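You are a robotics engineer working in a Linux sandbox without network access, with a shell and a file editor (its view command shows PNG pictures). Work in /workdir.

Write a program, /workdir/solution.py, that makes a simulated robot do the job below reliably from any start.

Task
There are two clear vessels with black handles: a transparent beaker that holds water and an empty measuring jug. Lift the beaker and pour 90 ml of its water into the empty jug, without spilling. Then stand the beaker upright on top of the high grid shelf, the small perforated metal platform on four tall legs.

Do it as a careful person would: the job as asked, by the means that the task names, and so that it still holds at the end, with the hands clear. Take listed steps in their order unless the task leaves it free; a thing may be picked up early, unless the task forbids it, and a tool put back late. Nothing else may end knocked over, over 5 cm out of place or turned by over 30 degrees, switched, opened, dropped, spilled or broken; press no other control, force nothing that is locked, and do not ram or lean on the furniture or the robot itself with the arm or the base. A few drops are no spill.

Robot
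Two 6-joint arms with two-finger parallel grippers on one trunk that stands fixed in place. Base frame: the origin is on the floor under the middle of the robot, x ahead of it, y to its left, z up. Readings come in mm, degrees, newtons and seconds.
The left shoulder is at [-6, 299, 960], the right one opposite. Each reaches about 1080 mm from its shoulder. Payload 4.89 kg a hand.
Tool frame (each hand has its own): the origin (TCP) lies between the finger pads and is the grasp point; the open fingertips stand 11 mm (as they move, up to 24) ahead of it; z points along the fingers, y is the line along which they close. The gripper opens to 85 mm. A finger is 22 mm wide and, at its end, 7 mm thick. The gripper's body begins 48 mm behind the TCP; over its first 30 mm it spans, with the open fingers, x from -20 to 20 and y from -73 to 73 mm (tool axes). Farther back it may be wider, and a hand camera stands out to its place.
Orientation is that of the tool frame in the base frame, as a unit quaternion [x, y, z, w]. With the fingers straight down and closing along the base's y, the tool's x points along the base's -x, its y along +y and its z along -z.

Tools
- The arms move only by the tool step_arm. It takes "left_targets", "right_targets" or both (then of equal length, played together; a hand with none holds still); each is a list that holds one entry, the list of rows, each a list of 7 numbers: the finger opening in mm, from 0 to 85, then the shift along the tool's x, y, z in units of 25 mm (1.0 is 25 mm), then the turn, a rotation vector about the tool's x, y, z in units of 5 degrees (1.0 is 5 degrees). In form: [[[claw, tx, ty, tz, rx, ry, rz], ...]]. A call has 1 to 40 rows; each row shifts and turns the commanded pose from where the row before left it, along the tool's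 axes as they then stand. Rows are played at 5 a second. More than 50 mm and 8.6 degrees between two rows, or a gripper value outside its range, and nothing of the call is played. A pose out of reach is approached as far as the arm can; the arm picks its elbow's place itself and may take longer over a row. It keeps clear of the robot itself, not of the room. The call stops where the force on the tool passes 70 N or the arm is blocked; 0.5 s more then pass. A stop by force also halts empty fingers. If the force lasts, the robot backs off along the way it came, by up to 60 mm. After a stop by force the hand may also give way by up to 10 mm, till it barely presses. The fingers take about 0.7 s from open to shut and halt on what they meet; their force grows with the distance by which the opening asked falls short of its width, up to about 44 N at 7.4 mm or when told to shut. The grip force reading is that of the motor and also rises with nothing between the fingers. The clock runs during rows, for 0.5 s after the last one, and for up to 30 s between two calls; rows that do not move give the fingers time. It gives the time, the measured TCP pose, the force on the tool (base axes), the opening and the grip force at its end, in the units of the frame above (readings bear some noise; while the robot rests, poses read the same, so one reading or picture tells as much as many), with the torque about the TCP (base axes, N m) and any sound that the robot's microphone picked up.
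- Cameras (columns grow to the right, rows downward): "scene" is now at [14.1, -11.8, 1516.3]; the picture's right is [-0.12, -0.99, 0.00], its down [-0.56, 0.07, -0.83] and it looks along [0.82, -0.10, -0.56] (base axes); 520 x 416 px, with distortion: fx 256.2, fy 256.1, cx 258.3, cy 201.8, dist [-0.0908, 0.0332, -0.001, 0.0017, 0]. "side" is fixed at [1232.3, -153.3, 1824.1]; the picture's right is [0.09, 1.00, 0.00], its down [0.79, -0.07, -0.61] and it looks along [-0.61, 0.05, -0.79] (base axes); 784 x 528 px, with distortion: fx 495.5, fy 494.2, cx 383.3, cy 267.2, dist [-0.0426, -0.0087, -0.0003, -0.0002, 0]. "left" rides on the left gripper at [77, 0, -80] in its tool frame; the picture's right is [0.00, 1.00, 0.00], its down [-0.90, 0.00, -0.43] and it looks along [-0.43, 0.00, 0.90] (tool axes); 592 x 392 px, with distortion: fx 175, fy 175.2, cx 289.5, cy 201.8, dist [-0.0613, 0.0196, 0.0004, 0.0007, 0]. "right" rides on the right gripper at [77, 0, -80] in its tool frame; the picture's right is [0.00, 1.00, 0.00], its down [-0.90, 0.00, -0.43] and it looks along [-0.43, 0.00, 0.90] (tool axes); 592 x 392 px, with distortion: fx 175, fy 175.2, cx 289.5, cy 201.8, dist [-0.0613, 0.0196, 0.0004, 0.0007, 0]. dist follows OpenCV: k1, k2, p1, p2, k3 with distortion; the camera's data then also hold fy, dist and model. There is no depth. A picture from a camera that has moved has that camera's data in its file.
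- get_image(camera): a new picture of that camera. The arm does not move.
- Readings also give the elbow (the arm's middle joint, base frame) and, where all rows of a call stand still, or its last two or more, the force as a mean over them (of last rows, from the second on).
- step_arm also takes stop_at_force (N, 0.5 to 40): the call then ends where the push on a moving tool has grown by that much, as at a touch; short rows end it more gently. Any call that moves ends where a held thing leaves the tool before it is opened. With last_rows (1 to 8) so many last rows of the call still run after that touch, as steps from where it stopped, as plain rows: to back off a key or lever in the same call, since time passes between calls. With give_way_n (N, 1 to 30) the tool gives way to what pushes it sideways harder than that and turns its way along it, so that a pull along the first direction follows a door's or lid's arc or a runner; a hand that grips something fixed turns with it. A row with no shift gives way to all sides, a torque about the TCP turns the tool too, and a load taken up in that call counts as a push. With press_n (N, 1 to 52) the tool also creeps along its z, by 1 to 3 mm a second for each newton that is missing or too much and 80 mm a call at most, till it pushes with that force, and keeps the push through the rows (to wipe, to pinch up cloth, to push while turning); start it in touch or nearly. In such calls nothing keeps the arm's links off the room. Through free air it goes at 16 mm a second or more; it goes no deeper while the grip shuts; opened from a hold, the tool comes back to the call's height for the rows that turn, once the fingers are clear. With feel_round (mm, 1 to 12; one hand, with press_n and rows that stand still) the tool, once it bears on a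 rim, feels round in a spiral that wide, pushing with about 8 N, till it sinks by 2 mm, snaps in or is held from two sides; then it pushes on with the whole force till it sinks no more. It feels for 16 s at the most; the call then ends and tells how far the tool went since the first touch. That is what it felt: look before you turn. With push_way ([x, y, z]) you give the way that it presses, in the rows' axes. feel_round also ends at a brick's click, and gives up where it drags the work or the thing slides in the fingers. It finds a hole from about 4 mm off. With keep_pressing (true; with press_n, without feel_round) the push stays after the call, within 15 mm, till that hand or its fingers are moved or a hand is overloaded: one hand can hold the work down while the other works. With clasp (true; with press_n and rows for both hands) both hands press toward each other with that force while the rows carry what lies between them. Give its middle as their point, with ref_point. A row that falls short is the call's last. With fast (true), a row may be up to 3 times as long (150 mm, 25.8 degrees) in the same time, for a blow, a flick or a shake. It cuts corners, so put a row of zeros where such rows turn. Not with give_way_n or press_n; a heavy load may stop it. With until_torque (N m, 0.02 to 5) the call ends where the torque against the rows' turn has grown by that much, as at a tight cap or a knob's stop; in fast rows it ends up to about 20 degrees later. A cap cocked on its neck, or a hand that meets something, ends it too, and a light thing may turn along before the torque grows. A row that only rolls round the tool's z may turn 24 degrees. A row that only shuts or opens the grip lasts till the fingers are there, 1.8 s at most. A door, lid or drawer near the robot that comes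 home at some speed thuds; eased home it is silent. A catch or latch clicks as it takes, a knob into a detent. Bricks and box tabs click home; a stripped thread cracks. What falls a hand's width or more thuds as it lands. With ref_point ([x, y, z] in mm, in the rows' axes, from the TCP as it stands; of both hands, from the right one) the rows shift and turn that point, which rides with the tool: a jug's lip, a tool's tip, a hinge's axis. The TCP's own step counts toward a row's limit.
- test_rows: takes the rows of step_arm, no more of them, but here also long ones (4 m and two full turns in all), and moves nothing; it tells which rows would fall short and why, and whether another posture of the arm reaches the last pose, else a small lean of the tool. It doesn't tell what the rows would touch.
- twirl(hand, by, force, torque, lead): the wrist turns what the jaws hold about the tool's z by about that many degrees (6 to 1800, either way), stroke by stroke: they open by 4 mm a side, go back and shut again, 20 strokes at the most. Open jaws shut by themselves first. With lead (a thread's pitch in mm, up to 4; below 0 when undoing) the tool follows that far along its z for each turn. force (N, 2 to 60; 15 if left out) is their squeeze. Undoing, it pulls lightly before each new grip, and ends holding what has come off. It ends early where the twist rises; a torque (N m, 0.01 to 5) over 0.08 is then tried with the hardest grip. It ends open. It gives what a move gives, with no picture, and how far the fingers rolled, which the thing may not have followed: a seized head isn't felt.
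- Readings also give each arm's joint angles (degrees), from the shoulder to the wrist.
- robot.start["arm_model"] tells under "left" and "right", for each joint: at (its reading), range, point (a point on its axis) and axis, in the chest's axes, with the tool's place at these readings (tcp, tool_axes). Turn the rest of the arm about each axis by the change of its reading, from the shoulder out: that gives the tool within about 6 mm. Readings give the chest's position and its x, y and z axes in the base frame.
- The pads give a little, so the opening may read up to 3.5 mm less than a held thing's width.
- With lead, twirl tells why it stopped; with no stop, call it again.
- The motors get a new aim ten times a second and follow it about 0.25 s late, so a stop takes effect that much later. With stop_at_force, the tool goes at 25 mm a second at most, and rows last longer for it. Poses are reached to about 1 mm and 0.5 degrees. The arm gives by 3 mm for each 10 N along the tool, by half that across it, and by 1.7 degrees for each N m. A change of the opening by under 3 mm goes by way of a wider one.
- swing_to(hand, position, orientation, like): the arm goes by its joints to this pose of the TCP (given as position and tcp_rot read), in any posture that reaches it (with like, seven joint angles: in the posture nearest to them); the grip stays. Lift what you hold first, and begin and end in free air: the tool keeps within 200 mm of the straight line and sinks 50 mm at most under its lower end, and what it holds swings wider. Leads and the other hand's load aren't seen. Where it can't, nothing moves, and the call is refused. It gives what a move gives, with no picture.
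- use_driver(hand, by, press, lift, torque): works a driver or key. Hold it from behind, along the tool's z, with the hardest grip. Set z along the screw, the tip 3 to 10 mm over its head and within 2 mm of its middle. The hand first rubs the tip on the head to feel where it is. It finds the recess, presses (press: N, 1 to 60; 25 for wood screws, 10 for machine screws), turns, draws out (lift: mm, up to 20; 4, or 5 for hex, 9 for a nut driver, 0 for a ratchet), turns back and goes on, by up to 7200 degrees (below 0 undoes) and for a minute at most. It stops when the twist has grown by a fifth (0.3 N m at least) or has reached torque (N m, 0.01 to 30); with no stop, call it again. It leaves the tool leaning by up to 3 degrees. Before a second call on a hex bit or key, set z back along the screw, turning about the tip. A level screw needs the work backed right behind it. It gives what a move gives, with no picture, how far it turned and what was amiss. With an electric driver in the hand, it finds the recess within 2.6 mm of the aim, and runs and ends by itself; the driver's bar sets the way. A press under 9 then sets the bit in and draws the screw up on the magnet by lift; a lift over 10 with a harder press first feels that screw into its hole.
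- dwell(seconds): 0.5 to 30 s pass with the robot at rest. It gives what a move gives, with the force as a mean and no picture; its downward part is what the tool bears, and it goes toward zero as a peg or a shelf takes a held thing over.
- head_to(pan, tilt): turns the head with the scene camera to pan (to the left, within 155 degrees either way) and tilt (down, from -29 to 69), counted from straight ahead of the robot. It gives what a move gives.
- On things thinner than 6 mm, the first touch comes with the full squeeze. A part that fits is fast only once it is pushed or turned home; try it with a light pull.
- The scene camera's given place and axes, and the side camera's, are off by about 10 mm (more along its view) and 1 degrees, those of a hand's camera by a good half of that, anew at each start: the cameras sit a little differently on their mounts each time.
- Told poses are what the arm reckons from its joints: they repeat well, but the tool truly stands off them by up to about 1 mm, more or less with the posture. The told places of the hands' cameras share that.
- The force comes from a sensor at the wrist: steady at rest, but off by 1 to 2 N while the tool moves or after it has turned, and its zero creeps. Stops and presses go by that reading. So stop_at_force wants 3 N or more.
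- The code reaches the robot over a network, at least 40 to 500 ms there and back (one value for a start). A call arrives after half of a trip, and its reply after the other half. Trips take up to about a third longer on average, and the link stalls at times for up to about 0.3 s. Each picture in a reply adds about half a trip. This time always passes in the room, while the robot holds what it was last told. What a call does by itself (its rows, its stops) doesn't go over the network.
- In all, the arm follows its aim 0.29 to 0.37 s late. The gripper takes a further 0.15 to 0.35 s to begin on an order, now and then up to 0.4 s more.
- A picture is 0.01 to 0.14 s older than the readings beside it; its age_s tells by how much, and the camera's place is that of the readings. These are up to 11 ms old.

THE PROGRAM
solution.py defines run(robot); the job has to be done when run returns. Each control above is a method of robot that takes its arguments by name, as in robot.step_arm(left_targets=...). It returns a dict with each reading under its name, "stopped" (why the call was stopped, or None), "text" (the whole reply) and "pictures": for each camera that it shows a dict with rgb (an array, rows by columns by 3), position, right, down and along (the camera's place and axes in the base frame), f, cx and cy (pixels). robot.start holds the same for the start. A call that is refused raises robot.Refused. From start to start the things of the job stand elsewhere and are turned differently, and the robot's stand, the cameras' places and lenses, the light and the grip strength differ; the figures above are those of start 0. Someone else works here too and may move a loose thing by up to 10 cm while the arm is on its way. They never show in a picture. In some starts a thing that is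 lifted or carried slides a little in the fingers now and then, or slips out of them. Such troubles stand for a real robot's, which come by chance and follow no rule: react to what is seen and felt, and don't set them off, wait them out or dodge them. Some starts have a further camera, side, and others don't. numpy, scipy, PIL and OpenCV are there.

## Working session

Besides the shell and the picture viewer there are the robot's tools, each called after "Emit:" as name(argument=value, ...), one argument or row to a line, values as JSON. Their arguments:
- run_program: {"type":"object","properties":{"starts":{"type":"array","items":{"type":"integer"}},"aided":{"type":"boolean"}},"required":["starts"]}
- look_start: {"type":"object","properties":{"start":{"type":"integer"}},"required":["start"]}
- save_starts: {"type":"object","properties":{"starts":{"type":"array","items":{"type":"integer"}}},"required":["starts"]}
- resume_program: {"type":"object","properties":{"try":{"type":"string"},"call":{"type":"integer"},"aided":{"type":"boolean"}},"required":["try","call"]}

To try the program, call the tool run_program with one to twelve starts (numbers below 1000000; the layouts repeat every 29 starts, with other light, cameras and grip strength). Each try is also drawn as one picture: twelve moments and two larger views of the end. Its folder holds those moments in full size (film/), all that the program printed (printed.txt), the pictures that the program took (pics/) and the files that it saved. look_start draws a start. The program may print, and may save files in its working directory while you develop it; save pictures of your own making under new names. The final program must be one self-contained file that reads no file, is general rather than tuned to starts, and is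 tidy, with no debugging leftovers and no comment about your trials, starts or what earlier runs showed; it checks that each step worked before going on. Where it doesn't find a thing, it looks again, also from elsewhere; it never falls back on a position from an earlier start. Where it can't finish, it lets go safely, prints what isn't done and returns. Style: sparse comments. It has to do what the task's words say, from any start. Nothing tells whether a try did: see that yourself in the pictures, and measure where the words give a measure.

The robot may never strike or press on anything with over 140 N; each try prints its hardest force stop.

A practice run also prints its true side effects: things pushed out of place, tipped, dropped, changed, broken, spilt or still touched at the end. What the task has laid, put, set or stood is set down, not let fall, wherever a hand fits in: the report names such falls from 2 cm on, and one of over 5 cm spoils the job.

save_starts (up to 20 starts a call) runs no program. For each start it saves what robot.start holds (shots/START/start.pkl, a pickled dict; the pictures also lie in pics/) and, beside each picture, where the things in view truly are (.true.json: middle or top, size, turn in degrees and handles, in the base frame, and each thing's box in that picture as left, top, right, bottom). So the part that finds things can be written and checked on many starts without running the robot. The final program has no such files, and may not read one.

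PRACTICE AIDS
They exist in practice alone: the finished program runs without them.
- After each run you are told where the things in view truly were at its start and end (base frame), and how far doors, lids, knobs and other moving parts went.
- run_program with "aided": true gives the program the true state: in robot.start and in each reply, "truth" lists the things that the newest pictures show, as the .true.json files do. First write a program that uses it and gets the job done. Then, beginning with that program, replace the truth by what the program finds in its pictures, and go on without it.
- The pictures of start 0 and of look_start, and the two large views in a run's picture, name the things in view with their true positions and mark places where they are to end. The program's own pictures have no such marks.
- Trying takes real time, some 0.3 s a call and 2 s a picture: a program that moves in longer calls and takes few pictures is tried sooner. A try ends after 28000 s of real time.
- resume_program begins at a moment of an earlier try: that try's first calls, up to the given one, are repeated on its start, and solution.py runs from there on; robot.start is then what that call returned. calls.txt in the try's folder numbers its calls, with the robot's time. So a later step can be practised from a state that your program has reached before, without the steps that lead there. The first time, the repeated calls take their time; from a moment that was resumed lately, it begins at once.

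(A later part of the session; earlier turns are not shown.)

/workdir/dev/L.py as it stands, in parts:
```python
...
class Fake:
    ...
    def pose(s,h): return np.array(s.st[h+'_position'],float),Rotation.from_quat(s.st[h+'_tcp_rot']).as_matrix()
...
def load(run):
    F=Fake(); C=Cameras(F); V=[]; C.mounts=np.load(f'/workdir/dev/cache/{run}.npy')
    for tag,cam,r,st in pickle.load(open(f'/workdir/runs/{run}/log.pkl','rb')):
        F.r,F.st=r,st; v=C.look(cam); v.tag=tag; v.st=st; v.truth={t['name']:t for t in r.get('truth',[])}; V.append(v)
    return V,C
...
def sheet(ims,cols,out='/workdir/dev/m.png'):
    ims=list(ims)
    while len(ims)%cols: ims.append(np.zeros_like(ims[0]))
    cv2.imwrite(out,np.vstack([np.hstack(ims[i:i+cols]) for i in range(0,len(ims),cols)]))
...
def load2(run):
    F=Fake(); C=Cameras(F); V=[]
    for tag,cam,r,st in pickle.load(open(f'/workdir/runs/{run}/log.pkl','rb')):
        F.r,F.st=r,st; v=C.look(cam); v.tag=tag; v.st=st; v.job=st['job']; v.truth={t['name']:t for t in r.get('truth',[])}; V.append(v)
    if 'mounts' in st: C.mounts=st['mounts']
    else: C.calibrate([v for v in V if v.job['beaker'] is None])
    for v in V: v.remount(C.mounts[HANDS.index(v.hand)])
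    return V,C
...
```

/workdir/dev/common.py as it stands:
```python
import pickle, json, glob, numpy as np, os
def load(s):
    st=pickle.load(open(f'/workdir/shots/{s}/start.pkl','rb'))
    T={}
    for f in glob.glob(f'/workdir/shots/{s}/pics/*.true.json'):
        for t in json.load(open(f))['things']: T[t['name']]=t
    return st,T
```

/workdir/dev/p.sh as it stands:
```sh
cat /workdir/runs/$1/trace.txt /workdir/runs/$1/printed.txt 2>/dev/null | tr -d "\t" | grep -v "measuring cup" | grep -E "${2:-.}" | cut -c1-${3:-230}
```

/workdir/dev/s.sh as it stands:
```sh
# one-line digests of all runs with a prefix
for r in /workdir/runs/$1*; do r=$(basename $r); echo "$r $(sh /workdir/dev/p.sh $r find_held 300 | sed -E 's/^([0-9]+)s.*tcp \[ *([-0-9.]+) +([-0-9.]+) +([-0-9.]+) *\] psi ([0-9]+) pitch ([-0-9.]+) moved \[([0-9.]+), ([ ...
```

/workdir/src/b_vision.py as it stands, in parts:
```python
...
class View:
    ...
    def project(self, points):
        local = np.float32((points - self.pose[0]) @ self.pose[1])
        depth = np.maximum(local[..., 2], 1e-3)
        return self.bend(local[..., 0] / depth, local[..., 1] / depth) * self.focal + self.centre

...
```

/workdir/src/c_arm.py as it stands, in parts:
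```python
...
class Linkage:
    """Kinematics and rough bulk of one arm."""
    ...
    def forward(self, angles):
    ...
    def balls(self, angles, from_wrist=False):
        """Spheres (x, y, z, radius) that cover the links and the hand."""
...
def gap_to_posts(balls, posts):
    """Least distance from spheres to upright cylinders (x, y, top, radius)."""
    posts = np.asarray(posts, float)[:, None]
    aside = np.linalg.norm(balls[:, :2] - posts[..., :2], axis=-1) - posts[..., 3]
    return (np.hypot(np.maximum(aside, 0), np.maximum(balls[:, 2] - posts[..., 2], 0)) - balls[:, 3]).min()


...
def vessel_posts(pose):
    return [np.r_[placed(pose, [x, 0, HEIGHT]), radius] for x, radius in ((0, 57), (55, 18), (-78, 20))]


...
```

Emit:
run_program(
  starts=[145,152,162,173],
  aided=true,
)

```text
start 145: the program ran to its end; ended at 537 s after 217 calls; force stops 0; side effects: none; picture: runs/025_start145/film.png
truly, at the start (base frame, mm): transparent beaker middle [943.0, -181.0, 946.0], turned -113.0 degrees; cloudy measuring jug middle [716.0, 191.0, 915.0], turned 79.0 degrees; high grid shelf top [631.0, -402.0, 1041.0], turned 0.0 degrees
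truly, at the end (base frame, mm): transparent beaker middle [636.0, -390.0, 1096.0], turned -121.0 degrees; cloudy measuring jug middle [716.0, 191.0, 915.0], turned 79.0 degrees; high grid shelf top [631.0, -402.0, 1041.0], turned 0.0 degrees
truly, parts that move: wax paper box lid turns from 0 (shut) to 130 (open) degrees: 18.6 at the start, 18.6 to 18.6 on the way, 18.6 at the end; upright clamp handle slides from 0 (shut) to -43 (open) mm: 0 at the start, 0 to 0 on the way, 0 at the end; upright clamp screw turns from 0 (shut) to 3700 (open) degrees: 7.3 at the start, 7.3 to 7.3 on the way, 7.3 at the end; upright clamp pad slides from -58 (shut) to 42 (open) mm: 0.1 at the start, 0.1 to 0.1 on the way, 0.1 at the end
87.04438488838527 True True

start 152: the program ran to its end; ended at 645 s after 256 calls; force stops 0; side effects: none; picture: runs/025_start152/film.png
truly, at the start (base frame, mm): transparent beaker middle [943.0, -81.0, 946.0], turned -113.0 degrees; cloudy measuring jug middle [691.0, 327.0, 915.0], turned 2.0 degrees; high grid shelf top [631.0, -302.0, 1041.0], turned 0.0 degrees
truly, at the end (base frame, mm): transparent beaker middle [638.0, -291.0, 1096.0], turned -119.0 degrees; cloudy measuring jug middle [735.0, 258.0, 915.0], turned 6.0 degrees; high grid shelf top [631.0, -302.0, 1041.0], turned 0.0 degrees
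truly, parts that move: wax paper box lid turns from 0 (shut) to 130 (open) degrees: 18.6 at the start, 18.6 to 18.6 on the way, 18.6 at the end; upright clamp handle slides from 0 (shut) to -43 (open) mm: 0 at the start, 0 to 0 on the way, 0 at the end; upright clamp screw turns from 0 (shut) to 3700 (open) degrees: 7.3 at the start, 7.3 to 7.3 on the way, 7.3 at the end; upright clamp pad slides from -58 (shut) to 42 (open) mm: 0.1 at the start, 0.1 to 0.1 on the way, 0.1 at the end; dispenser trigger turns from 0 (shut) to 8 (open) degrees: -0 at the start, -0 to -0 on the way, -0 at the end
92.77399333013979 True True

start 162: the program ran to its end; ended at 255 s after 108 calls; force stops 0; side effects: none; picture: runs/025_start162/film.png
truly, at the start (base frame, mm): transparent beaker middle [943.0, -181.0, 946.0], turned -113.0 degrees; cloudy measuring jug middle [604.0, 173.0, 915.0], turned -89.0 degrees; high grid shelf top [631.0, -402.0, 1041.0], turned 0.0 degrees
truly, at the end (base frame, mm): transparent beaker middle [639.0, -392.0, 1096.0], turned -122.0 degrees; cloudy measuring jug middle [604.0, 173.0, 915.0], turned -89.0 degrees; high grid shelf top [631.0, -402.0, 1041.0], turned 0.0 degrees
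truly, parts that move: wax paper box lid turns from 0 (shut) to 130 (open) degrees: 18.6 at the start, 18.6 to 18.6 on the way, 18.6 at the end; upright clamp handle slides from 0 (shut) to -43 (open) mm: 0 at the start, 0 to 0 on the way, 0 at the end; upright clamp screw turns from 0 (shut) to 3700 (open) degrees: 7.3 at the start, 7.3 to 7.3 on the way, 7.3 at the end; upright clamp pad slides from -58 (shut) to 42 (open) mm: 0.1 at the start, 0.1 to 0.1 on the way, 0.1 at the end
0.0 False True

start 173: the program ran to its end; ended at 293 s after 108 calls; force stops 0; side effects: none; picture: runs/025_start173/film.png
truly, at the start (base frame, mm): transparent beaker middle [943.0, -131.0, 946.0], turned -113.0 degrees; cloudy measuring jug middle [594.0, 248.0, 915.0], turned -98.0 degrees; high grid shelf top [631.0, -352.0, 1041.0], turned 0.0 degrees
truly, at the end (base frame, mm): transparent beaker middle [638.0, -340.0, 1096.0], turned -121.0 degrees; cloudy measuring jug middle [594.0, 248.0, 915.0], turned -98.0 degrees; high grid shelf top [631.0, -352.0, 1041.0], turned 0.0 degrees
truly, parts that move: wax paper box lid turns from 0 (shut) to 130 (open) degrees: 18.6 at the start, 18.6 to 18.6 on the way, 18.6 at the end; upright clamp handle slides from 0 (shut) to -43 (open) mm: 0 at the start, 0 to 0 on the way, 0 at the end; upright clamp screw turns from 0 (shut) to 3700 (open) degrees: 7.3 at the start, 7.3 to 7.3 on the way, 7.3 at the end; upright clamp pad slides from -58 (shut) to 42 (open) mm: 0.1 at the start, 0.1 to 0.1 on the way, 0.1 at the end
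0.0 False True
```

```bash
cd /workdir; sh dev/s.sh 025
```

```text
025_start145 [#1 x-1 z84 psi63 p37] [#3 x-1 z83 psi63 p35] [#4 x-2 z84 psi62 p31] [#5 x-2 z84 psi62 p28] [#10 x-1 z83 psi63 p33] [#11 x-2 z84 psi63 p31] [#12 x-2 z84 psi62 p29] [#29 x-2 z85 psi63 p26] [#30 x-4 z86 psi63 p22]  ml: 0.16 456.4ml,0.75 42.4ml,0.80 72.3ml,0.80 72.3ml,0.80 74.6ml,0.77 87.0ml, shelf 0.33 0 0.33 0.34  red 0.24
85s #22 approach[, <[-85.5   0.   83. ] yaw -117.0 lean 127.0>] -> False
INJ slipped
025_start152 [#1 x-2 z83 psi64 p37]  ml: 0.17 431.7ml,0.72 46.8ml,0.70 79.1ml,0.70 79.1ml,0.70 79.1ml,0.69 79.1ml,0.70 84.8ml,0.70 92.8ml, shelf 0.40 0 0.40 0.40  red 0.26
83s #22 approach[, <[-85.5   0.   83. ] yaw -117.0 lean 127.0>] -> False
#50 MOVED cloudy measuring jug [691.0, 327.0, 915.0] 2.0 -> [735.0, 258.0, 915.0] 6.0
INJ slipped
025_start162 [#1 x-1 z83 psi63 p37]  ml:  shelf  red 0.26
83s #22 approach[, <[-85.5   0.   83. ] yaw -117.0 lean 127.0>] -> False
Stopped: the beaker could not be set down squarely
Not done: pouring 90 ml into the jug.
025_start173 [#1 x-1 z83 psi64 p37]  ml:  shelf  red 0.17
98s #22 approach[, <[-85.5   0.   83. ] yaw -117.0 lean 127.0>] -> False
Stopped: the beaker could not be set down squarely
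Not done: pouring 90 ml into the jug.
```

```bash
cd /workdir; sh dev/p.sh 025_start173 'find_held|follow|approach\[|look_closely' 220 | sed -E 's/ red .*//' | head -26 | cut -c1-170; sh dev/p.sh 025_start162 'follow' 220 | head -4;  sh dev/p.sh 025_start152 . 150 | grep -B3 -A3 'MOVED cl'
```

```text
59s #16 look_closely[, left, [596.6 261.7 858.8], -26.44] -> [<[593.7 234.3 858.5] yaw -98.4 lean 0.0>, 4v] ERR [ 1.4 -1.9 -1.5] yaw -98.0 tilt 0 [0.20, 0.21, 0.25, 0.25]
81s #20 look_closely[, left, [ 950.1 -116.7  889.5], -41.09] -> [<[ 939.1 -143.4  890.2] yaw -113.5 lean 0.0>, 4v] ERR [ 0.8 -1.4 -0.8] yaw -113.0 tilt 0 [0.12, 0.22, 0.2
98s #22 approach[, <[-85.5   0.   83. ] yaw -117.0 lean 127.0>] -> False
120s #26 look_closely[, left, [948.6 -99.4 890.4], -40.31] -> [<[ 938.8 -143.3  890.5] yaw -113.6 lean 0.0>, 4v] ERR [ 0.6 -1.3 -0.5] yaw -113.0 tilt 0 [0.11, 0.21, 0.20,
142s #29 approach[, <[-85.5   0.   83. ] yaw -117.0 lean 127.0>] -> True
148s #30 find_held[] -> <[ 930.8 -137.5  940.8] yaw -114.7 lean 0.2> ERR [ 1.  -1.7 -0.2] yaw -114.0 tilt 0
155s #31 find_held[] -> <[ 900.9 -118.5  996.1] yaw -114.9 lean 0.3> ERR [ 1.  -1.9  0.2] yaw -114.0 tilt 0
162s #32 find_held[] -> <[ 821.2  -67.4 1081.3] yaw -115.4 lean 0.3> ERR [ 1.2 -1.8  0.4] yaw -114.0 tilt 0
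168s #33 find_held[] -> <[ 893.  -108.8 1033.5] yaw -101.5 lean 0.4> ERR [ 0.7 -1.7  0.4] yaw -100.0 tilt 0
178s #34 find_held[] -> <[ 939.  -141.5  920. ] yaw -101.6 lean 0.5> ERR [ 1.2 -1.3  0.2] yaw -100.0 tilt 1
183s #34 follow[[[41.80, 0.37]], [0.30, -0.10, 0.70]] -> stopped in row 3 (left hand): the force on the tool changed 
183s #35 find_held[] -> <[ 939.1 -141.6  920.6] yaw -101.4 lean 0.4> ERR [ 1.2 -1.  -0.3] yaw -100.0 tilt 0
190s #36 find_held[] -> <[ 938.7 -141.7  949.7] yaw -101.5 lean 0.6> ERR [ 1.  -1.5 -0.2] yaw -100.0 tilt 0
196s #36 follow[[[5.04, 0.45]], [0.80, -0.50, 5.10]] -> None
196s #37 find_held[] -> <[ 939.1 -143.1  921.1] yaw -101.9 lean 0.4> ERR [ 1.2 -1.2  0.1] yaw -101.0 tilt 1
201s #37 follow[[[42.00, 0.48]], [0.90, -0.10, 0.20]] -> stopped in row 3 (left hand): the force on the tool changed 
201s #38 find_held[] -> <[ 939.  -143.   921.4] yaw -101.9 lean 0.5> ERR [ 1.1 -2.   0.3] yaw -101.0 tilt 1
206s #39 find_held[] -> <[ 939.4 -143.5  950.6] yaw -101.9 lean 0.2> ERR [ 0.7 -1.7 -0.4] yaw -101.0 tilt 0
212s #39 follow[[[5.40, 0.35]], [0.00, -0.30, 5.20]] -> None
212s #40 find_held[] -> <[ 937.8 -142.4  920.8] yaw -101.9 lean 0.1> ERR [ 1.1 -1.6 -0.2] yaw -101.0 tilt 0
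217s #40 follow[[[41.78, 0.27]], [1.10, 0.00, 0.40]] -> stopped in row 3 (left hand): the force on the tool changed 
217s #41 find_held[] -> <[ 937.6 -142.5  921. ] yaw -102.0 lean 0.2> ERR [ 1.1 -1.6 -0. ] yaw -101.0 tilt 0
224s #42 find_held[] -> <[ 937.2 -142.6  950.8] yaw -102.2 lean 0.1> ERR [ 0.9 -1.9 -0.2] yaw -101.0 tilt 0
229s #42 follow[[[5.42, 0.43]], [0.70, -0.30, 7.00]] -> None
229s #43 find_held[] -> <[ 938.5 -143.6  921.6] yaw -101.7 lean 0.4> ERR [ 0.6 -1.6  0.5] yaw -100.0 tilt 1
234s #43 follow[[[42.22, 0.24]], [1.00, 0.00, 0.20]] -> stopped in row 3 (left hand): the force on the tool changed 
150s #33 follow[[[5.72, 0.34]], [-2.10, 2.50, 6.40]] -> None
153s #34 follow[[[42.76, 0.62]], [-0.90, 0.50, 0.20]] -> stopped in row 3 (left hand): the force on the tool changed 
165s #36 follow[[[5.39, 0.46]], [-0.80, -0.70, 5.30]] -> None
169s #37 follow[[[42.70, 0.57]], [0.50, 0.10, 0.50]] -> stopped in row 3 (left hand): the force on the tool changed 
238s #46 find_held[] -> <[ 642.9  494.4 1096.7] yaw -70.4 lean 0.5> ERR [-0.9  0.2  0.8] yaw -69.0 tilt 0 red 0.29 tcp [-1.1 -0.6 81.8] psi 63 pitch 3
256s #50 find_vessels[4v, [702.8 328.8 925.7], [200, 200, 90], 0.10] -> [<[705.4 331.  856.7] yaw 1.7 lean 0.0>]
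256s #50 look_closely[, right, [702.8 328.8 860.7], 59.36] -> [<[705.4 331.1 856.6] yaw 1.7 lean 0.0>, 4v] ERR [ 2.4  3.7 -3.4] yaw 2.0 tilt 0 [0.24, 
#50 MOVED cloudy measuring jug [691.0, 327.0, 915.0] 2.0 -> [735.0, 258.0, 915.0] 6.0
262s #51 support[set_up] -> 0.01
273s #52 find_held[] -> <[ 646.3  495.7 1092.2] yaw -70.5 lean 0.3> ERR [-0.9  0.3  1.1] yaw -69.0 tilt 1 red 0.29 tcp [-1.2 -0.8 81.5] psi 64 pitch 3
291s #56 find_vessels[4v, [705.4 331.1 921.6], [200, 200, 90], 0.10] -> [<[748.9 262.4 857. ] yaw 5.3 lean 0.0>]
```

```bash
cd /workdir/dev; ls ../runs/025_start173/film; cat > t24.py <<'EOF'
import common
from L import *
V,C=load2('025_start173'); v=V[36]
f=[cv2.imread(x) for x in sorted(glob.glob('../runs/025_start173/film/*')) if 175<int(x.split('_')[-1][:-5])<236]
a=cv2.resize(f[0][60:260,100:380],None,fx=2.6,fy=2.6,interpolation=cv2.INTER_CUBIC); b=cv2.resize(v.rgb[::-1,::-1,::-1],(785,520))
cv2.imwrite('m.png',np.hstack([a,b]))
st,T=common.load(28); lk=Linkage(st,'left')
for i in (28,29,36):
    q=np.array(V[i].st['left_joint angles'])[Linkage.JOINTS]; B=lk.balls(q); j=V[i].job['jug']
    print(q,V[i].st['left_position'],V[i].st['left_wrist_force'],V[i].st['left_moment'],gap_to_posts(B,vessel_posts(j))); print(lk.forward(q)[1].round().tolist())
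EOF
python3 t24.py
```

```text
00_0s.png
01_22s.png
02_37s.png
03_71s.png
04_98s.png
05_110s.png
06_136s.png
07_155s.png
08_190s.png
09_224s.png
10_259s.png
11_293s.png
[ 12.2  58.7  47.9 152.6  60.2 -25.9] [944.2, -31.2, 994.9] [0.1, 1.2, 3.2] [0.19, 0.11, 0.08] 86.4386957592422
[[60.0, 420.0, 960.0], [31.0, 285.0, 960.0], [413.0, 336.0, 1181.0], [781.0, 257.0, 1069.0], [754.0, 133.0, 1069.0], [872.0, 56.0, 1080.0]]
[ 13.8  64.   33.  143.4  61.5 -24.7] [965.8, -59.3, 1024.0] [-0.1, -0.7, -3.6] [0.14, -0.18, 0.03] 99.63548448048448
[[60.0, 420.0, 960.0], [27.0, 286.0, 960.0], [429.0, 322.0, 1146.0], [807.0, 229.0, 1098.0], [777.0, 106.0, 1098.0], [894.0, 28.0, 1110.0]]
[ 16.4  60.8  43.8 156.4  72.7 -13.4] [954.8, -58.5, 1004.2] [0.8, -0.5, 5.1] [0.27, -0.03, 0.02] 79.6243321775427
[[60.0, 420.0, 960.0], [21.0, 288.0, 960.0], [414.0, 309.0, 1167.0], [778.0, 201.0, 1068.0], [742.0, 80.0, 1068.0], [865.0, 12.0, 1088.0]]
```

View /workdir/dev/m.png

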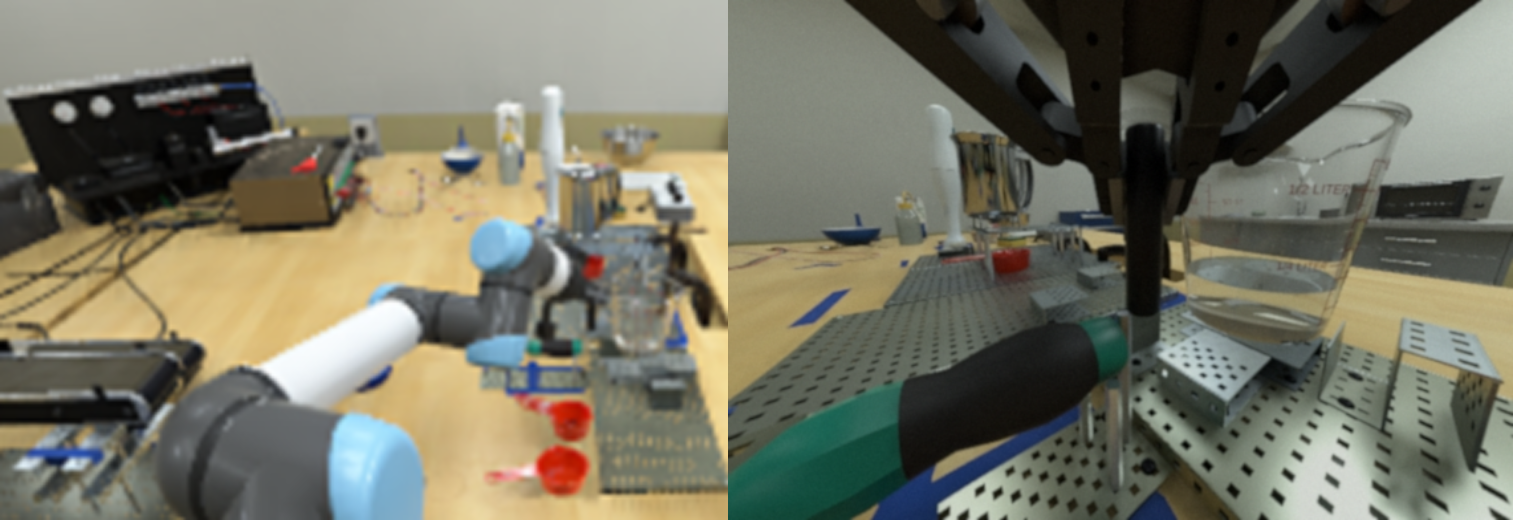

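```bash
cd /workdir/dev; cat > t24.py <<'EOF'
from L import *
V,C=load2('025_start173'); ims=[]
P=np.array([[x,y,941.] for x in (938,948,958,968,978) for y in (-60,-50,-40)])
for v in (V[25],V[24],V[28],V[31]):
    c=v.project(P.mean(0)); h=v.focal[0]*55/np.linalg.norm(P.mean(0)-v.pose[0]); k=180/h
    M=np.float32([[-k,0,180+k*c[0]],[0,-k,180+k*c[1]]]); im=cv2.warpAffine(np.ascontiguousarray(v.rgb[...,::-1]),M,(360,360),flags=cv2.INTER_CUBIC)
    for p,q in zip(P,v.project(P)): cv2.circle(im,tuple(int(x) for x in M@np.r_[q,1]),2,{-60:(0,0,255),-50:(0,255,255),-40:(255,0,255)}[p[1]],-1)
    ims.append(im)
sheet(ims,4)
EOF
python3 t24.py
```

```text
(no output)
```

View /workdir/dev/m.png

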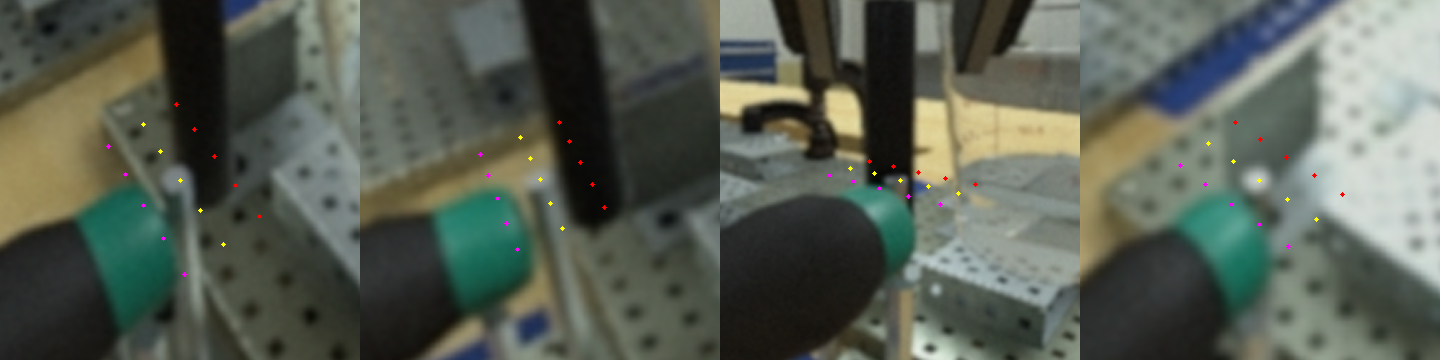

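```bash
cd /workdir && cat mk.sh && wc -l src/* && cat src/d_job.py
```

```text
cd /workdir; cat src/a_head.py src/b_vision.py src/c_arm.py src/d_job.py $1 > solution.py; python3 -c "import solution"
  201 src/a_head.py
  333 src/b_vision.py
  127 src/c_arm.py
  537 src/d_job.py
 1198 total
# ---------------------------------------------------------------- the job

class Job:
    def __init__(self, robot):
        self.arms = Arms(robot)
        self.cameras = Cameras(self.arms)
        self.table = self.shelf = self.jug = self.beaker = None
        self.beaker_views = []
        self.grasp = self.hold = None  # the tool's pose in the held beaker's frame: as it was taken, and now
        self.at_first = self.at_most = None  # the beaker's water before pouring: as seen, and an upper bound
        self.poured = 0.0
        self.pouring_done = self.on_shelf = False

    # Moving

    def held(self):
        return chain(self.arms.pose(HOLDER), inverse(self.hold))

    def check_fingers(self):
        if self.hold is not None and self.arms.width(HOLDER) < 8:
            place, axes = self.held()
            over_shelf = np.linalg.norm((place - self.shelf[0])[:2]) < SHELF_HALF
            self.beaker = np.r_[place[:2], self.shelf[0][2] if over_shelf else self.table], axes
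            self.hold = None
            raise Slipped("The beaker slipped out of the fingers.")

    def follow(self, paths):
        stopped = self.arms.follow(paths)
        self.check_fingers()
        if stopped:
            self.arms.wait(1.0)
            self.check_fingers()
            raise (Trouble if "force" in stopped or "blocked" in stopped else Slipped)(stopped)
        if any(apart(self.arms.pose(hand), path[-1])[0] > 10 for hand, path in paths.items()):
            raise Trouble("an arm fell short of its aim")

    def move(self, hand, goal, *pace):
        self.follow(self.arms.straight({hand: goal}, *pace))

    def raised(self, hand, pose):
        """A tool pose, lifted till the hand and the wrist are above the other things on the bench."""
        angles = self.arms.angles_for(hand, pose)
        if angles is None:
            return pose
        balls = self.arms.linkage[hand].balls(angles, from_wrist=True)
        over_jug = np.maximum(190 - np.linalg.norm(balls[:, :2] - self.jug[0][:2], axis=1), 0) if self.jug else 0
        return shifted(pose, max(0, self.table + CLUTTER - (balls[:, 2] - balls[:, 3] + over_jug).min()) * UP)

    def bulk(self, hand, pose):
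        """Spheres that cover an arm and its load at a tool pose, or None if it can't be there."""
        angles = self.arms.angles_for(hand, pose)
        if angles is None:
            return None
        load = [vessel_balls(chain(pose, inverse(self.hold)))] if hand == HOLDER and self.hold is not None else []
        return np.vstack([self.arms.linkage[hand].balls(angles)] + load)

    def room(self, hand, pose, other=None):
        """How far an arm would be from the things of the job and from the other arm."""
        balls = self.bulk(hand, pose)
        if balls is None:
            return -np.inf
        if other is None:
            name = HANDS[1 - HANDS.index(hand)]
            other = self.arms.linkage[name].balls(self.arms.angles(name))
            if name == HOLDER and self.hold is not None:
                other = np.vstack([other, vessel_balls(self.held())])
        standing = [vessel for vessel in (self.jug, self.beaker if self.hold is None else None) if vessel]
        posts = sum(map(vessel_posts, standing), [np.r_[self.shelf[0], 1.42 * SHELF_HALF]])
        return min(gap_to_posts(balls, posts), gap_to_balls(balls, other))

    def route(self, hand, goal):
        """The corners of a free way to a pose, or None."""
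        here = self.arms.pose(hand)
        needed = min(15, self.room(hand, here) - 3, max(5, self.room(hand, goal) - 3))
        top = max(here[0][2], goal[0][2])
        for height in (None, top, top + 80):
            corners = [shifted(pose, (height - pose[0][2]) * UP) for pose in (here, goal) if height] + [goal]
            if all(self.room(hand, pose) > needed for a, b in zip([here] + corners, corners)
                   for pose in between(a, b, np.linspace(1, 0, 2 + int(apart(a, b)[0] / 50), endpoint=False))):
                return corners
        return None

    def travel(self, hand, goal):
        corners = self.route(hand, goal)
        if corners is None:
            raise Trouble(f"there is no free way for the {hand} arm")
        for corner in corners:
            self.move(hand, corner, *((22, 4) if hand == HOLDER and self.hold is not None else ()))

    def rest_watcher(self):
        self.travel(WATCHER, camera_at(*WATCHER_REST))

    def headings(self, hand, place, offset=0):
        """Headings for a hand, beginning with the one that points away from its shoulder."""
        return bearing(place - self.arms.linkage[hand].points[0]) + offset + SWINGS

    def clears_jug(self, stages, margin):
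        sweep = (self.bulk(HOLDER, stage) for stage in stages)
        return all(balls is not None and gap_to_posts(balls, vessel_posts(self.jug)) > margin for balls in sweep)

    # Looking

    def survey(self, shift):
        views = []
        for place, heading, pitch, roll in SURVEY:
            place = np.add(place, shift)
            self.follow(self.arms.straight({"left": camera_at(place, heading, pitch, roll),
                                            "right": camera_at(place * [1, -1, 1], -heading, pitch, -roll)}))
            views += [self.cameras.look(hand) for hand in HANDS]
        self.cameras.calibrate(views)
        return views

    def look_from(self, hand, place, heading, pitch, offsets):
        """Views from those of some offsets that the hand can get to."""
        views = []
        for offset in offsets:
            pose = self.raised(hand, camera_at(place + turn(UP, heading) @ offset, heading, pitch))
            if self.route(hand, pose):
                self.travel(hand, pose)
                views.append(self.cameras.look(hand))
        return views

    def look_closely(self, hand, place, heading):
        """Finds a vessel near a place; gives its pose or None, and the views."""
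        offsets = (-250, 0, 280), (-200, 80, 210), (-200, -80, 210), (-150, 0, 220)
        views = self.look_from(hand, place, heading, 18, offsets)
        if len(views) < 3:
            return None, views
        if self.beaker is None:
            self.cameras.calibrate(views)
        for pose in find_vessels(views, place + HANDLE[2] * UP, (200, 200, 90), 0.1):
            pose = fit(views, pose, vessel_outline, (3, 3, 3, 0, 0, 3))
            each = [support([view], pose, vessel_outline) for view in views]
            if min(each) > 0.06 and np.mean(each) > 0.12 and np.linalg.norm(pose[0] - place) < 180:
                return pose, views
        return None, views

    def locate(self, place):
        for heading in self.headings(HOLDER, place, -10)[[0, 5, 6]]:
            pose, views = self.look_closely(HOLDER, place, heading)
            if pose:
                return pose, views
        return None, []

    def find_things(self):
        for shift in ((0, 0, 0), (60, 40, 40), (-20, 120, 10)):
            views = self.survey(shift)
            self.table = self.cameras.table_height()
            middle = np.array([775, 0, self.table])
            self.shelf = find_shelf(views, middle + 200 * UP, (375, 700, 100))
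            if self.shelf is None:
                continue
            self.rest_watcher()
            found = []
            for guess in find_vessels(views, middle + 80 * UP, (375, 700, 110), 0.01)[:4]:
                pose, close = self.locate(placed(guess, HANDLE_X / 3 * X))
                if pose and all(apart(pose, other)[0] > 80 for _, _, other, _ in found):
                    found.append((*wetness(close, pose), pose, close))
                if len(found) == 2:
                    dry, wet = sorted(found, key=lambda item: item[0])
                    self.jug = dry[2]
                    sureness, seen, self.beaker, self.beaker_views = wet
                    self.at_first, self.at_most = (seen, seen + 15) if sureness > 0.5 else (0, max(seen, 300))
                    return
            self.travel(HOLDER, camera_at(*SURVEY[0]))
        raise Trouble("the shelf and the two vessels were not all found")

    def find_beaker(self):
        pose, self.beaker_views = self.locate(self.beaker[0])
        if pose is None or apart(pose, self.jug)[0] < 60:
            raise Trouble("the beaker was not found standing")
        self.beaker = pose
        self.on_shelf = (np.abs(placed(inverse(self.shelf), pose[0])) < (35, 35, 12)).all()

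    # Taking the beaker

    def grasp_for(self, beaker, sides=(1, -1)):
        """The fingers come at the handle from the side, one of them hooked close under its bridge."""
        for side, margin, pitch in product(sides, (22, 10), (37, 39, 42, 34)):
            grasp = np.array([HANDLE_X, 0, GRASP_Z]), tool_axes(63 * side, pitch)
            pose = chain(beaker, grasp)
            if self.clears_jug([short_of(pose, 150), short_of(pose, 50), pose, shifted(pose, 30 * UP)], margin):
                return grasp
        return None

    def approach(self, grasp):
        """Goes up to the handle by sight; False if the beaker is no longer where it was."""
        views = list(self.beaker_views)
        self.travel(HOLDER, shifted(backed(chain(self.beaker, grasp), 155), 30 * UP))
        for distance, least_print in ((105, 0.03), (55, 0.07), (0, 0.11)):
            views.append(self.cameras.look(HOLDER))
            pose = fit(views, self.beaker, vessel_outline, (4, 4, 4, 0, 0, 4))
            handle, scales = (support(views[-1:], pose, vessel_outline, kind) for kind in ("dark", "red"))
            if handle < 0.15 or scales < least_print:
                return False
            self.beaker = pose
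            if distance:
                self.move(HOLDER, short_of(chain(pose, grasp), distance), 15)
        return not self.arms.follow(self.arms.straight({HOLDER: chain(self.beaker, grasp)}, 5), stop_at_force=6)

    def let_go(self):
        self.arms.grip(HOLDER, 28)
        self.hold = None
        clear = short_of(self.arms.pose(HOLDER), 55)
        self.move(HOLDER, clear, 7)
        self.arms.opening[HOLDER] = OPENING
        self.move(HOLDER, self.raised(HOLDER, shifted(clear, around(-45, heading_of(clear), 70))), 25)

    def check_hold(self):
        """Measures how the beaker sits in the fingers; tells whether it has slid."""
        for swing in (8, -16, 8):
            self.check_fingers()
            view = self.cameras.look(HOLDER)
            pose = find_held(view, self.held())
            if pose:
                slid = np.greater(apart(pose, self.held()), (3, 1.6)).any()
                if slid or not self.poured:
                    self.hold = chain(inverse(pose), view.tool)
                return slid
            self.move(HOLDER, (view.tool[0] + 15 * UP, turn(UP, swing) @ view.tool[1]), 5, 2)
        raise Trouble("the beaker can't be made out in the fingers")

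    def take(self):
        for _ in range(4):
            grasp = self.grasp_for(self.beaker)
            if grasp is None:
                raise Trouble("the beaker's handle is out of reach")
            if self.approach(grasp):
                self.arms.grip(HOLDER, 0)
                if abs(self.arms.width(HOLDER) - 2 * HANDLE_RADIUS) < 4:
                    self.grasp = self.hold = chain(inverse(self.beaker), self.arms.pose(HOLDER))
                    return
            self.let_go()
            self.find_beaker()
        raise Trouble("the handle was not grasped")

    def tool_for(self, beaker):
        return self.raised(HOLDER, chain(beaker, self.hold))

    def right_beaker(self):
        """Holds the beaker upright where it is, turned as far as the arm needs for that."""
        position, axes = self.arms.pose(HOLDER)
        axes = turn(unit(np.cross(self.held()[1][:, 2], UP)), lean_of(self.held())) @ axes
        for swing in SWINGS:
            goal = self.raised(HOLDER, (position + 15 * UP, turn(UP, swing) @ axes))
            if self.route(HOLDER, goal):
                return self.travel(HOLDER, goal)
        raise Trouble("there is no room to right the beaker")

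    def keep_upright(self):
        """Tells whether the beaker had sagged badly."""
        self.check_hold()
        sagged = lean_of(self.held()) > 7
        if sagged:
            self.right_beaker()
        return sagged

    def lift(self, choosy):
        """False if the beaker sags so far in the fingers that it had better be put back."""
        inward = bearing(self.arms.linkage[HOLDER].points[0] - self.beaker[0])
        start = self.arms.pose(HOLDER)
        for back, up in ((10, 50), (45, 105), (140, 190)):
            self.move(HOLDER, shifted(start, around(back, inward, up)), 8 + back / 20)
            self.check_hold()
            if choosy and np.greater(apart(self.grasp, self.hold), (16, 23)).any() and self.former_spot():
                return False
        if lean_of(self.held()) > 7:
            self.right_beaker()
        return True

    def pick_up(self):
        self.on_shelf = False
        for choosy in (True, True, True, False):
            self.take()
            if self.lift(choosy):
                return
            self.set_down(self.former_spot(), BENCH_PITCH)

    # Pouring

    def pouring_tool(self, heading, tilt):
        return self.tool_for(pouring_pose(self.jug, heading, tilt))

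    def waiting_tool(self, heading):
        return self.tool_for((self.jug[0] + around(-175, heading, 235), turn(UP, heading)))

    def watching_tool(self, facing):
        return camera_at(self.jug[0] + around(-195, facing, 150), facing, 14)

    def pouring_plans(self):
        """Headings for the spout and for the watching camera that both arms can manage, the easiest first."""
        def stages(heading):
            return [self.waiting_tool(heading)] + [self.pouring_tool(heading, tilt) for tilt in (20, 45, 70)]

        def fold(heading):
            return max(wrist_fold(self.arms.angles_for(HOLDER, pose)) for pose in stages(heading))

        for heading in sorted(self.headings(HOLDER, self.jug[0], -1.3 * heading_of(self.hold)), key=fold):
            sweep = [self.bulk(HOLDER, pose) for pose in stages(heading)]
            if all(balls is not None for balls in sweep):
                for facing in self.headings(WATCHER, self.jug[0], 10):
                    handle_aside = 30 < abs(wrap(facing - bearing(self.jug[1][:, 0]))) < 155
                    if handle_aside and self.room(WATCHER, self.watching_tool(facing), np.vstack(sweep)) > 18:
                        yield heading, facing

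    def set_up(self):
        """Finds the jug afresh and brings the beaker and the watching camera to it."""
        misses = 0
        for _ in range(8):
            plans = list(islice(self.pouring_plans(), 1 + 2 * misses))
            if not plans:
                raise Trouble("the jug is out of reach")
            heading, facing = plans[-1]
            self.travel(HOLDER, self.waiting_tool(heading))
            if self.keep_upright():
                continue
            pose, views = self.look_closely(WATCHER, self.jug[0], facing)
            if pose and apart(pose, self.jug)[0] < 20:
                self.jug = pose
                self.travel(WATCHER, self.watching_tool(facing))
                views.append(self.cameras.look(WATCHER))
                self.jug = fit(views, pose, vessel_outline, (2, 2, 2, 0, 0, 2), blurs=(0.7, 0.7))
                clearness = support(views[-1:], self.jug, vessel_outline)
                if clearness > 0.08:
                    return heading, clearness
            if pose is None or apart(pose, self.jug)[0] < 20:
                misses += 1
            self.jug = pose or self.jug
            self.rest_watcher()
        raise Trouble("the jug was not found again")

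    def tilt_to(self, heading, tilt, rate):
        """Tilts about the lip; what is out of place is mended on the way."""
        now = tilt_of(self.held())
        off = chain(inverse(self.pouring_tool(heading, now)), self.arms.pose(HOLDER))
        shares = eased(3 + int(max(abs(tilt - now) / rate, *np.divide(apart(off, HOME), (8, 2)))))
        self.follow({HOLDER: [chain(self.pouring_tool(heading, now + share * (tilt - now)), rest)
                              for share, rest in zip(shares, between(off, HOME, shares))]})

    def read_jug(self, clearness, expected):
        """Updates the volume from the waterline; False if the jug has been moved."""
        view = self.cameras.look(WATCHER)
        in_place = support([view], self.jug, vessel_outline) > 0.6 * clearness
        belief = waterline(view, self.jug) - 0.003 * np.abs(volume_at(LEVELS) - expected)
        self.poured = volume_at(LEVELS[belief.argmax()]) if in_place and belief.max() > 0.3 else expected
        return in_place

    def dose(self, heading, left, amount):
        """Tilts till that much runs out, and back; gives how much the beaker should have kept."""
        self.tilt_to(heading, tilt_keeping(left) - 1.5, 2)
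        if not self.check_hold():
            self.tilt_to(heading, tilt_keeping(left - amount), 1.5)
            self.arms.wait(3.0)
        tilt = tilt_of(self.held())
        self.tilt_to(heading, tilt - 6, 3)
        self.arms.wait(2.0)
        return min(left, volume_kept(tilt))

    def pour_doses(self, heading, clearness):
        """False if the jug was moved, or the beaker sagged badly, before the jug had its fill."""
        planned, left = self.hold, self.at_most - self.poured
        self.travel(HOLDER, self.pouring_tool(heading, min(20, tilt_keeping(left) - 6)))
        if self.check_hold() and apart(planned, self.hold)[1] > 15:
            return False
        self.tilt_to(heading, tilt_keeping(left) - 6, 3)
        self.check_hold()
        in_place = self.read_jug(clearness, self.poured)
        for _ in range(15):
            before, missing = self.poured, WANTED_ML - self.poured
            if in_place and (missing < 3.5 or left < 3):
                return True
            if not in_place or apart(planned, self.hold)[1] > 15:
                return False
            kept = self.dose(heading, left, min(55, missing + 1 if missing < 22 else missing - 15))
            slid = self.check_hold()
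            in_place = self.read_jug(clearness, max(before, self.at_first - kept))
            left = left - (self.poured - before) if slid else kept
        raise Trouble("the pouring did not come to an end")

    def pour(self):
        for _ in range(4):
            self.pouring_done = self.pour_doses(*self.set_up())
            self.right_beaker()
            if self.pouring_done:
                return
            self.rest_watcher()
        raise Trouble("the pouring was disturbed again and again")

    # Setting down

    def find_shelf_again(self):
        for side in (60, 120):
            offsets = (-150, side, 260), (-90, 0, 230), (-150, -side, 260)
            views = self.look_from(WATCHER, self.shelf[0], 0, 45, offsets)
            shelf = find_shelf(views, self.shelf[0], (200, 200, 40)) if len(views) > 1 else None
            self.rest_watcher()
            if shelf:
                self.shelf = shelf
                return
        raise Trouble("the shelf was not found again")

    def shelf_clearness(self):
        view = self.cameras.look(WATCHER)
        return support([view], fit([view], self.shelf, shelf_outline, (4, 4, 4, 0, 0, 0)), shelf_outline)

    def landing(self, spot, pitch, share=1.0):
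        """The beaker at a spot, leaning on the far edge of its base if the hand would else be flatter than pitch."""
        edge = around(outer_radius(0), heading_of(self.hold), 0), turn(UP, heading_of(self.hold))
        return rocked(spot, edge, share * np.clip(pitch - pitch_of(self.hold), 0, 25))

    def landing_tool(self, spot, pitch, righted=0.0):
        """The tool's pose when a share of that lean has been taken back by a swivel between the pads."""
        swivel = righted * max(0, pitch - pitch_of(self.hold))
        return chain(rocked(self.landing(spot, pitch, 1 - righted), pads_of(self.hold), swivel), self.hold)

    def hovering_tool(self, spot, pitch):
        return self.raised(HOLDER, shifted(backed(self.landing_tool(spot, pitch), 70), 55 * UP))

    def spots_at(self, place, pitch):
        """Upright poses at a place to which the arm can bring the beaker, the roomiest first."""
        for margin, heading in product((40, 8), self.headings(HOLDER, place, -5)):
            spot = place, turn(UP, heading - heading_of(self.hold))
            first, last = self.landing_tool(spot, pitch), self.landing_tool(spot, pitch, 1)
            stages = self.hovering_tool(spot, pitch), shifted(first, 25 * UP), first, last, short_of(last, 55)
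            if self.clears_jug(stages, margin):
                yield spot

    def former_spot(self):
        return next((spot for spot in self.spots_at(self.beaker[0], BENCH_PITCH) if self.grasp_for(spot, [1])), None)

    def shelf_spot(self):
        for spot in self.spots_at(self.shelf[0], SHELF_PITCH):
            return spot
        raise Trouble("the shelf is out of reach")

    def lower(self, landing):
        """Goes down slowly; tells whether the beaker came to bear."""
        below = chain(shifted(landing, -12 * UP), self.hold)
        down = between(self.arms.pose(HOLDER), below, np.linspace(0, 1, 32)[1:] ** 0.7)
        return self.arms.follow({HOLDER: down}, stop_at_force=4) is not None

    def rock_upright(self, spot, pitch):
        """Lets the landed beaker swivel in a light grip till it stands on its whole base."""
        swivel = pitch - pitch_of(self.hold)
        if swivel > 1:
            spot = shifted(spot, self.held()[0] - self.landing(spot, pitch)[0])
            self.arms.grip(HOLDER, 2 * HANDLE_RADIUS - 1)
            self.arms.follow({HOLDER: [self.landing_tool(spot, pitch, share) for share in eased(4 + int(swivel * 0.7))]})

    def set_down(self, spot, pitch):
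        self.travel(HOLDER, self.hovering_tool(spot, pitch))
        for _ in range(4):
            self.check_hold()
            for _ in range(3):
                self.move(HOLDER, shifted(self.landing_tool(spot, pitch), 25 * UP), 8, 2)
                if not self.check_hold():
                    break
            landing = self.landing(spot, pitch)
            bearing_on = self.lower(landing)
            self.check_hold()
            if bearing_on and np.less(apart(self.held(), landing), (10, 7)).all():
                self.rock_upright(spot, pitch)
                self.beaker = spot
                self.let_go()
                self.find_beaker()
                return
            self.move(HOLDER, shifted(self.arms.pose(HOLDER), 30 * UP), 6)
        raise Trouble("the beaker could not be set down squarely")

    def shelve(self):
        for _ in range(3):
            self.find_shelf_again()
            self.keep_upright()
            clearness, aside = self.shelf_clearness(), self.arms.pose(HOLDER)
            self.travel(HOLDER, self.hovering_tool(self.shelf_spot(), SHELF_PITCH))
            if self.shelf_clearness() > 0.45 * clearness:
                self.set_down(self.shelf_spot(), SHELF_PITCH)
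                return
            self.travel(HOLDER, aside)
        raise Trouble("the shelf did not stay in its place")

    # The whole

    def recover(self):
        if self.hold is None:
            self.let_go()
            self.rest_watcher()
            self.find_beaker()
        else:
            self.keep_upright()
            self.rest_watcher()

    def work(self):
        self.find_things()
        for _ in range(5):
            try:
                if self.hold is None:
                    self.pick_up()
                if not self.pouring_done:
                    self.pour()
                self.shelve()
            except Slipped as trouble:
                print(trouble)
                self.recover()
            if self.pouring_done and self.on_shelf:
                return
        raise Trouble("the beaker kept slipping")

    # Giving up

    def put_away(self):
        self.right_beaker()
        self.rest_watcher()
        self.set_down(self.shelf_spot(), SHELF_PITCH)

    def put_away_by_touch(self):
        """Lets go only if the beaker bears on the shelf at a height at which it can't be leaning much."""
        spot = self.shelf_spot()
        self.travel(HOLDER, self.tool_for(shifted(spot, 60 * UP)))
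        if self.lower(spot) and self.held()[0][2] < spot[0][2] + 18:
            self.let_go()


def run(robot):
    job = Job(robot)
    for step in (job.work, job.put_away, job.put_away_by_touch):
        try:
            step()
        except (Trouble, robot.Refused) as trouble:
            print("Stopped:", trouble)
        if job.hold is None:
            break
    print(f"The jug holds about {job.poured:.0f} ml.")
    if abs(job.poured - WANTED_ML) > 8:
        print(f"Not done: pouring {WANTED_ML:.0f} ml into the jug.")
    if not job.on_shelf:
        print("Not done: standing the beaker on the shelf.")
```

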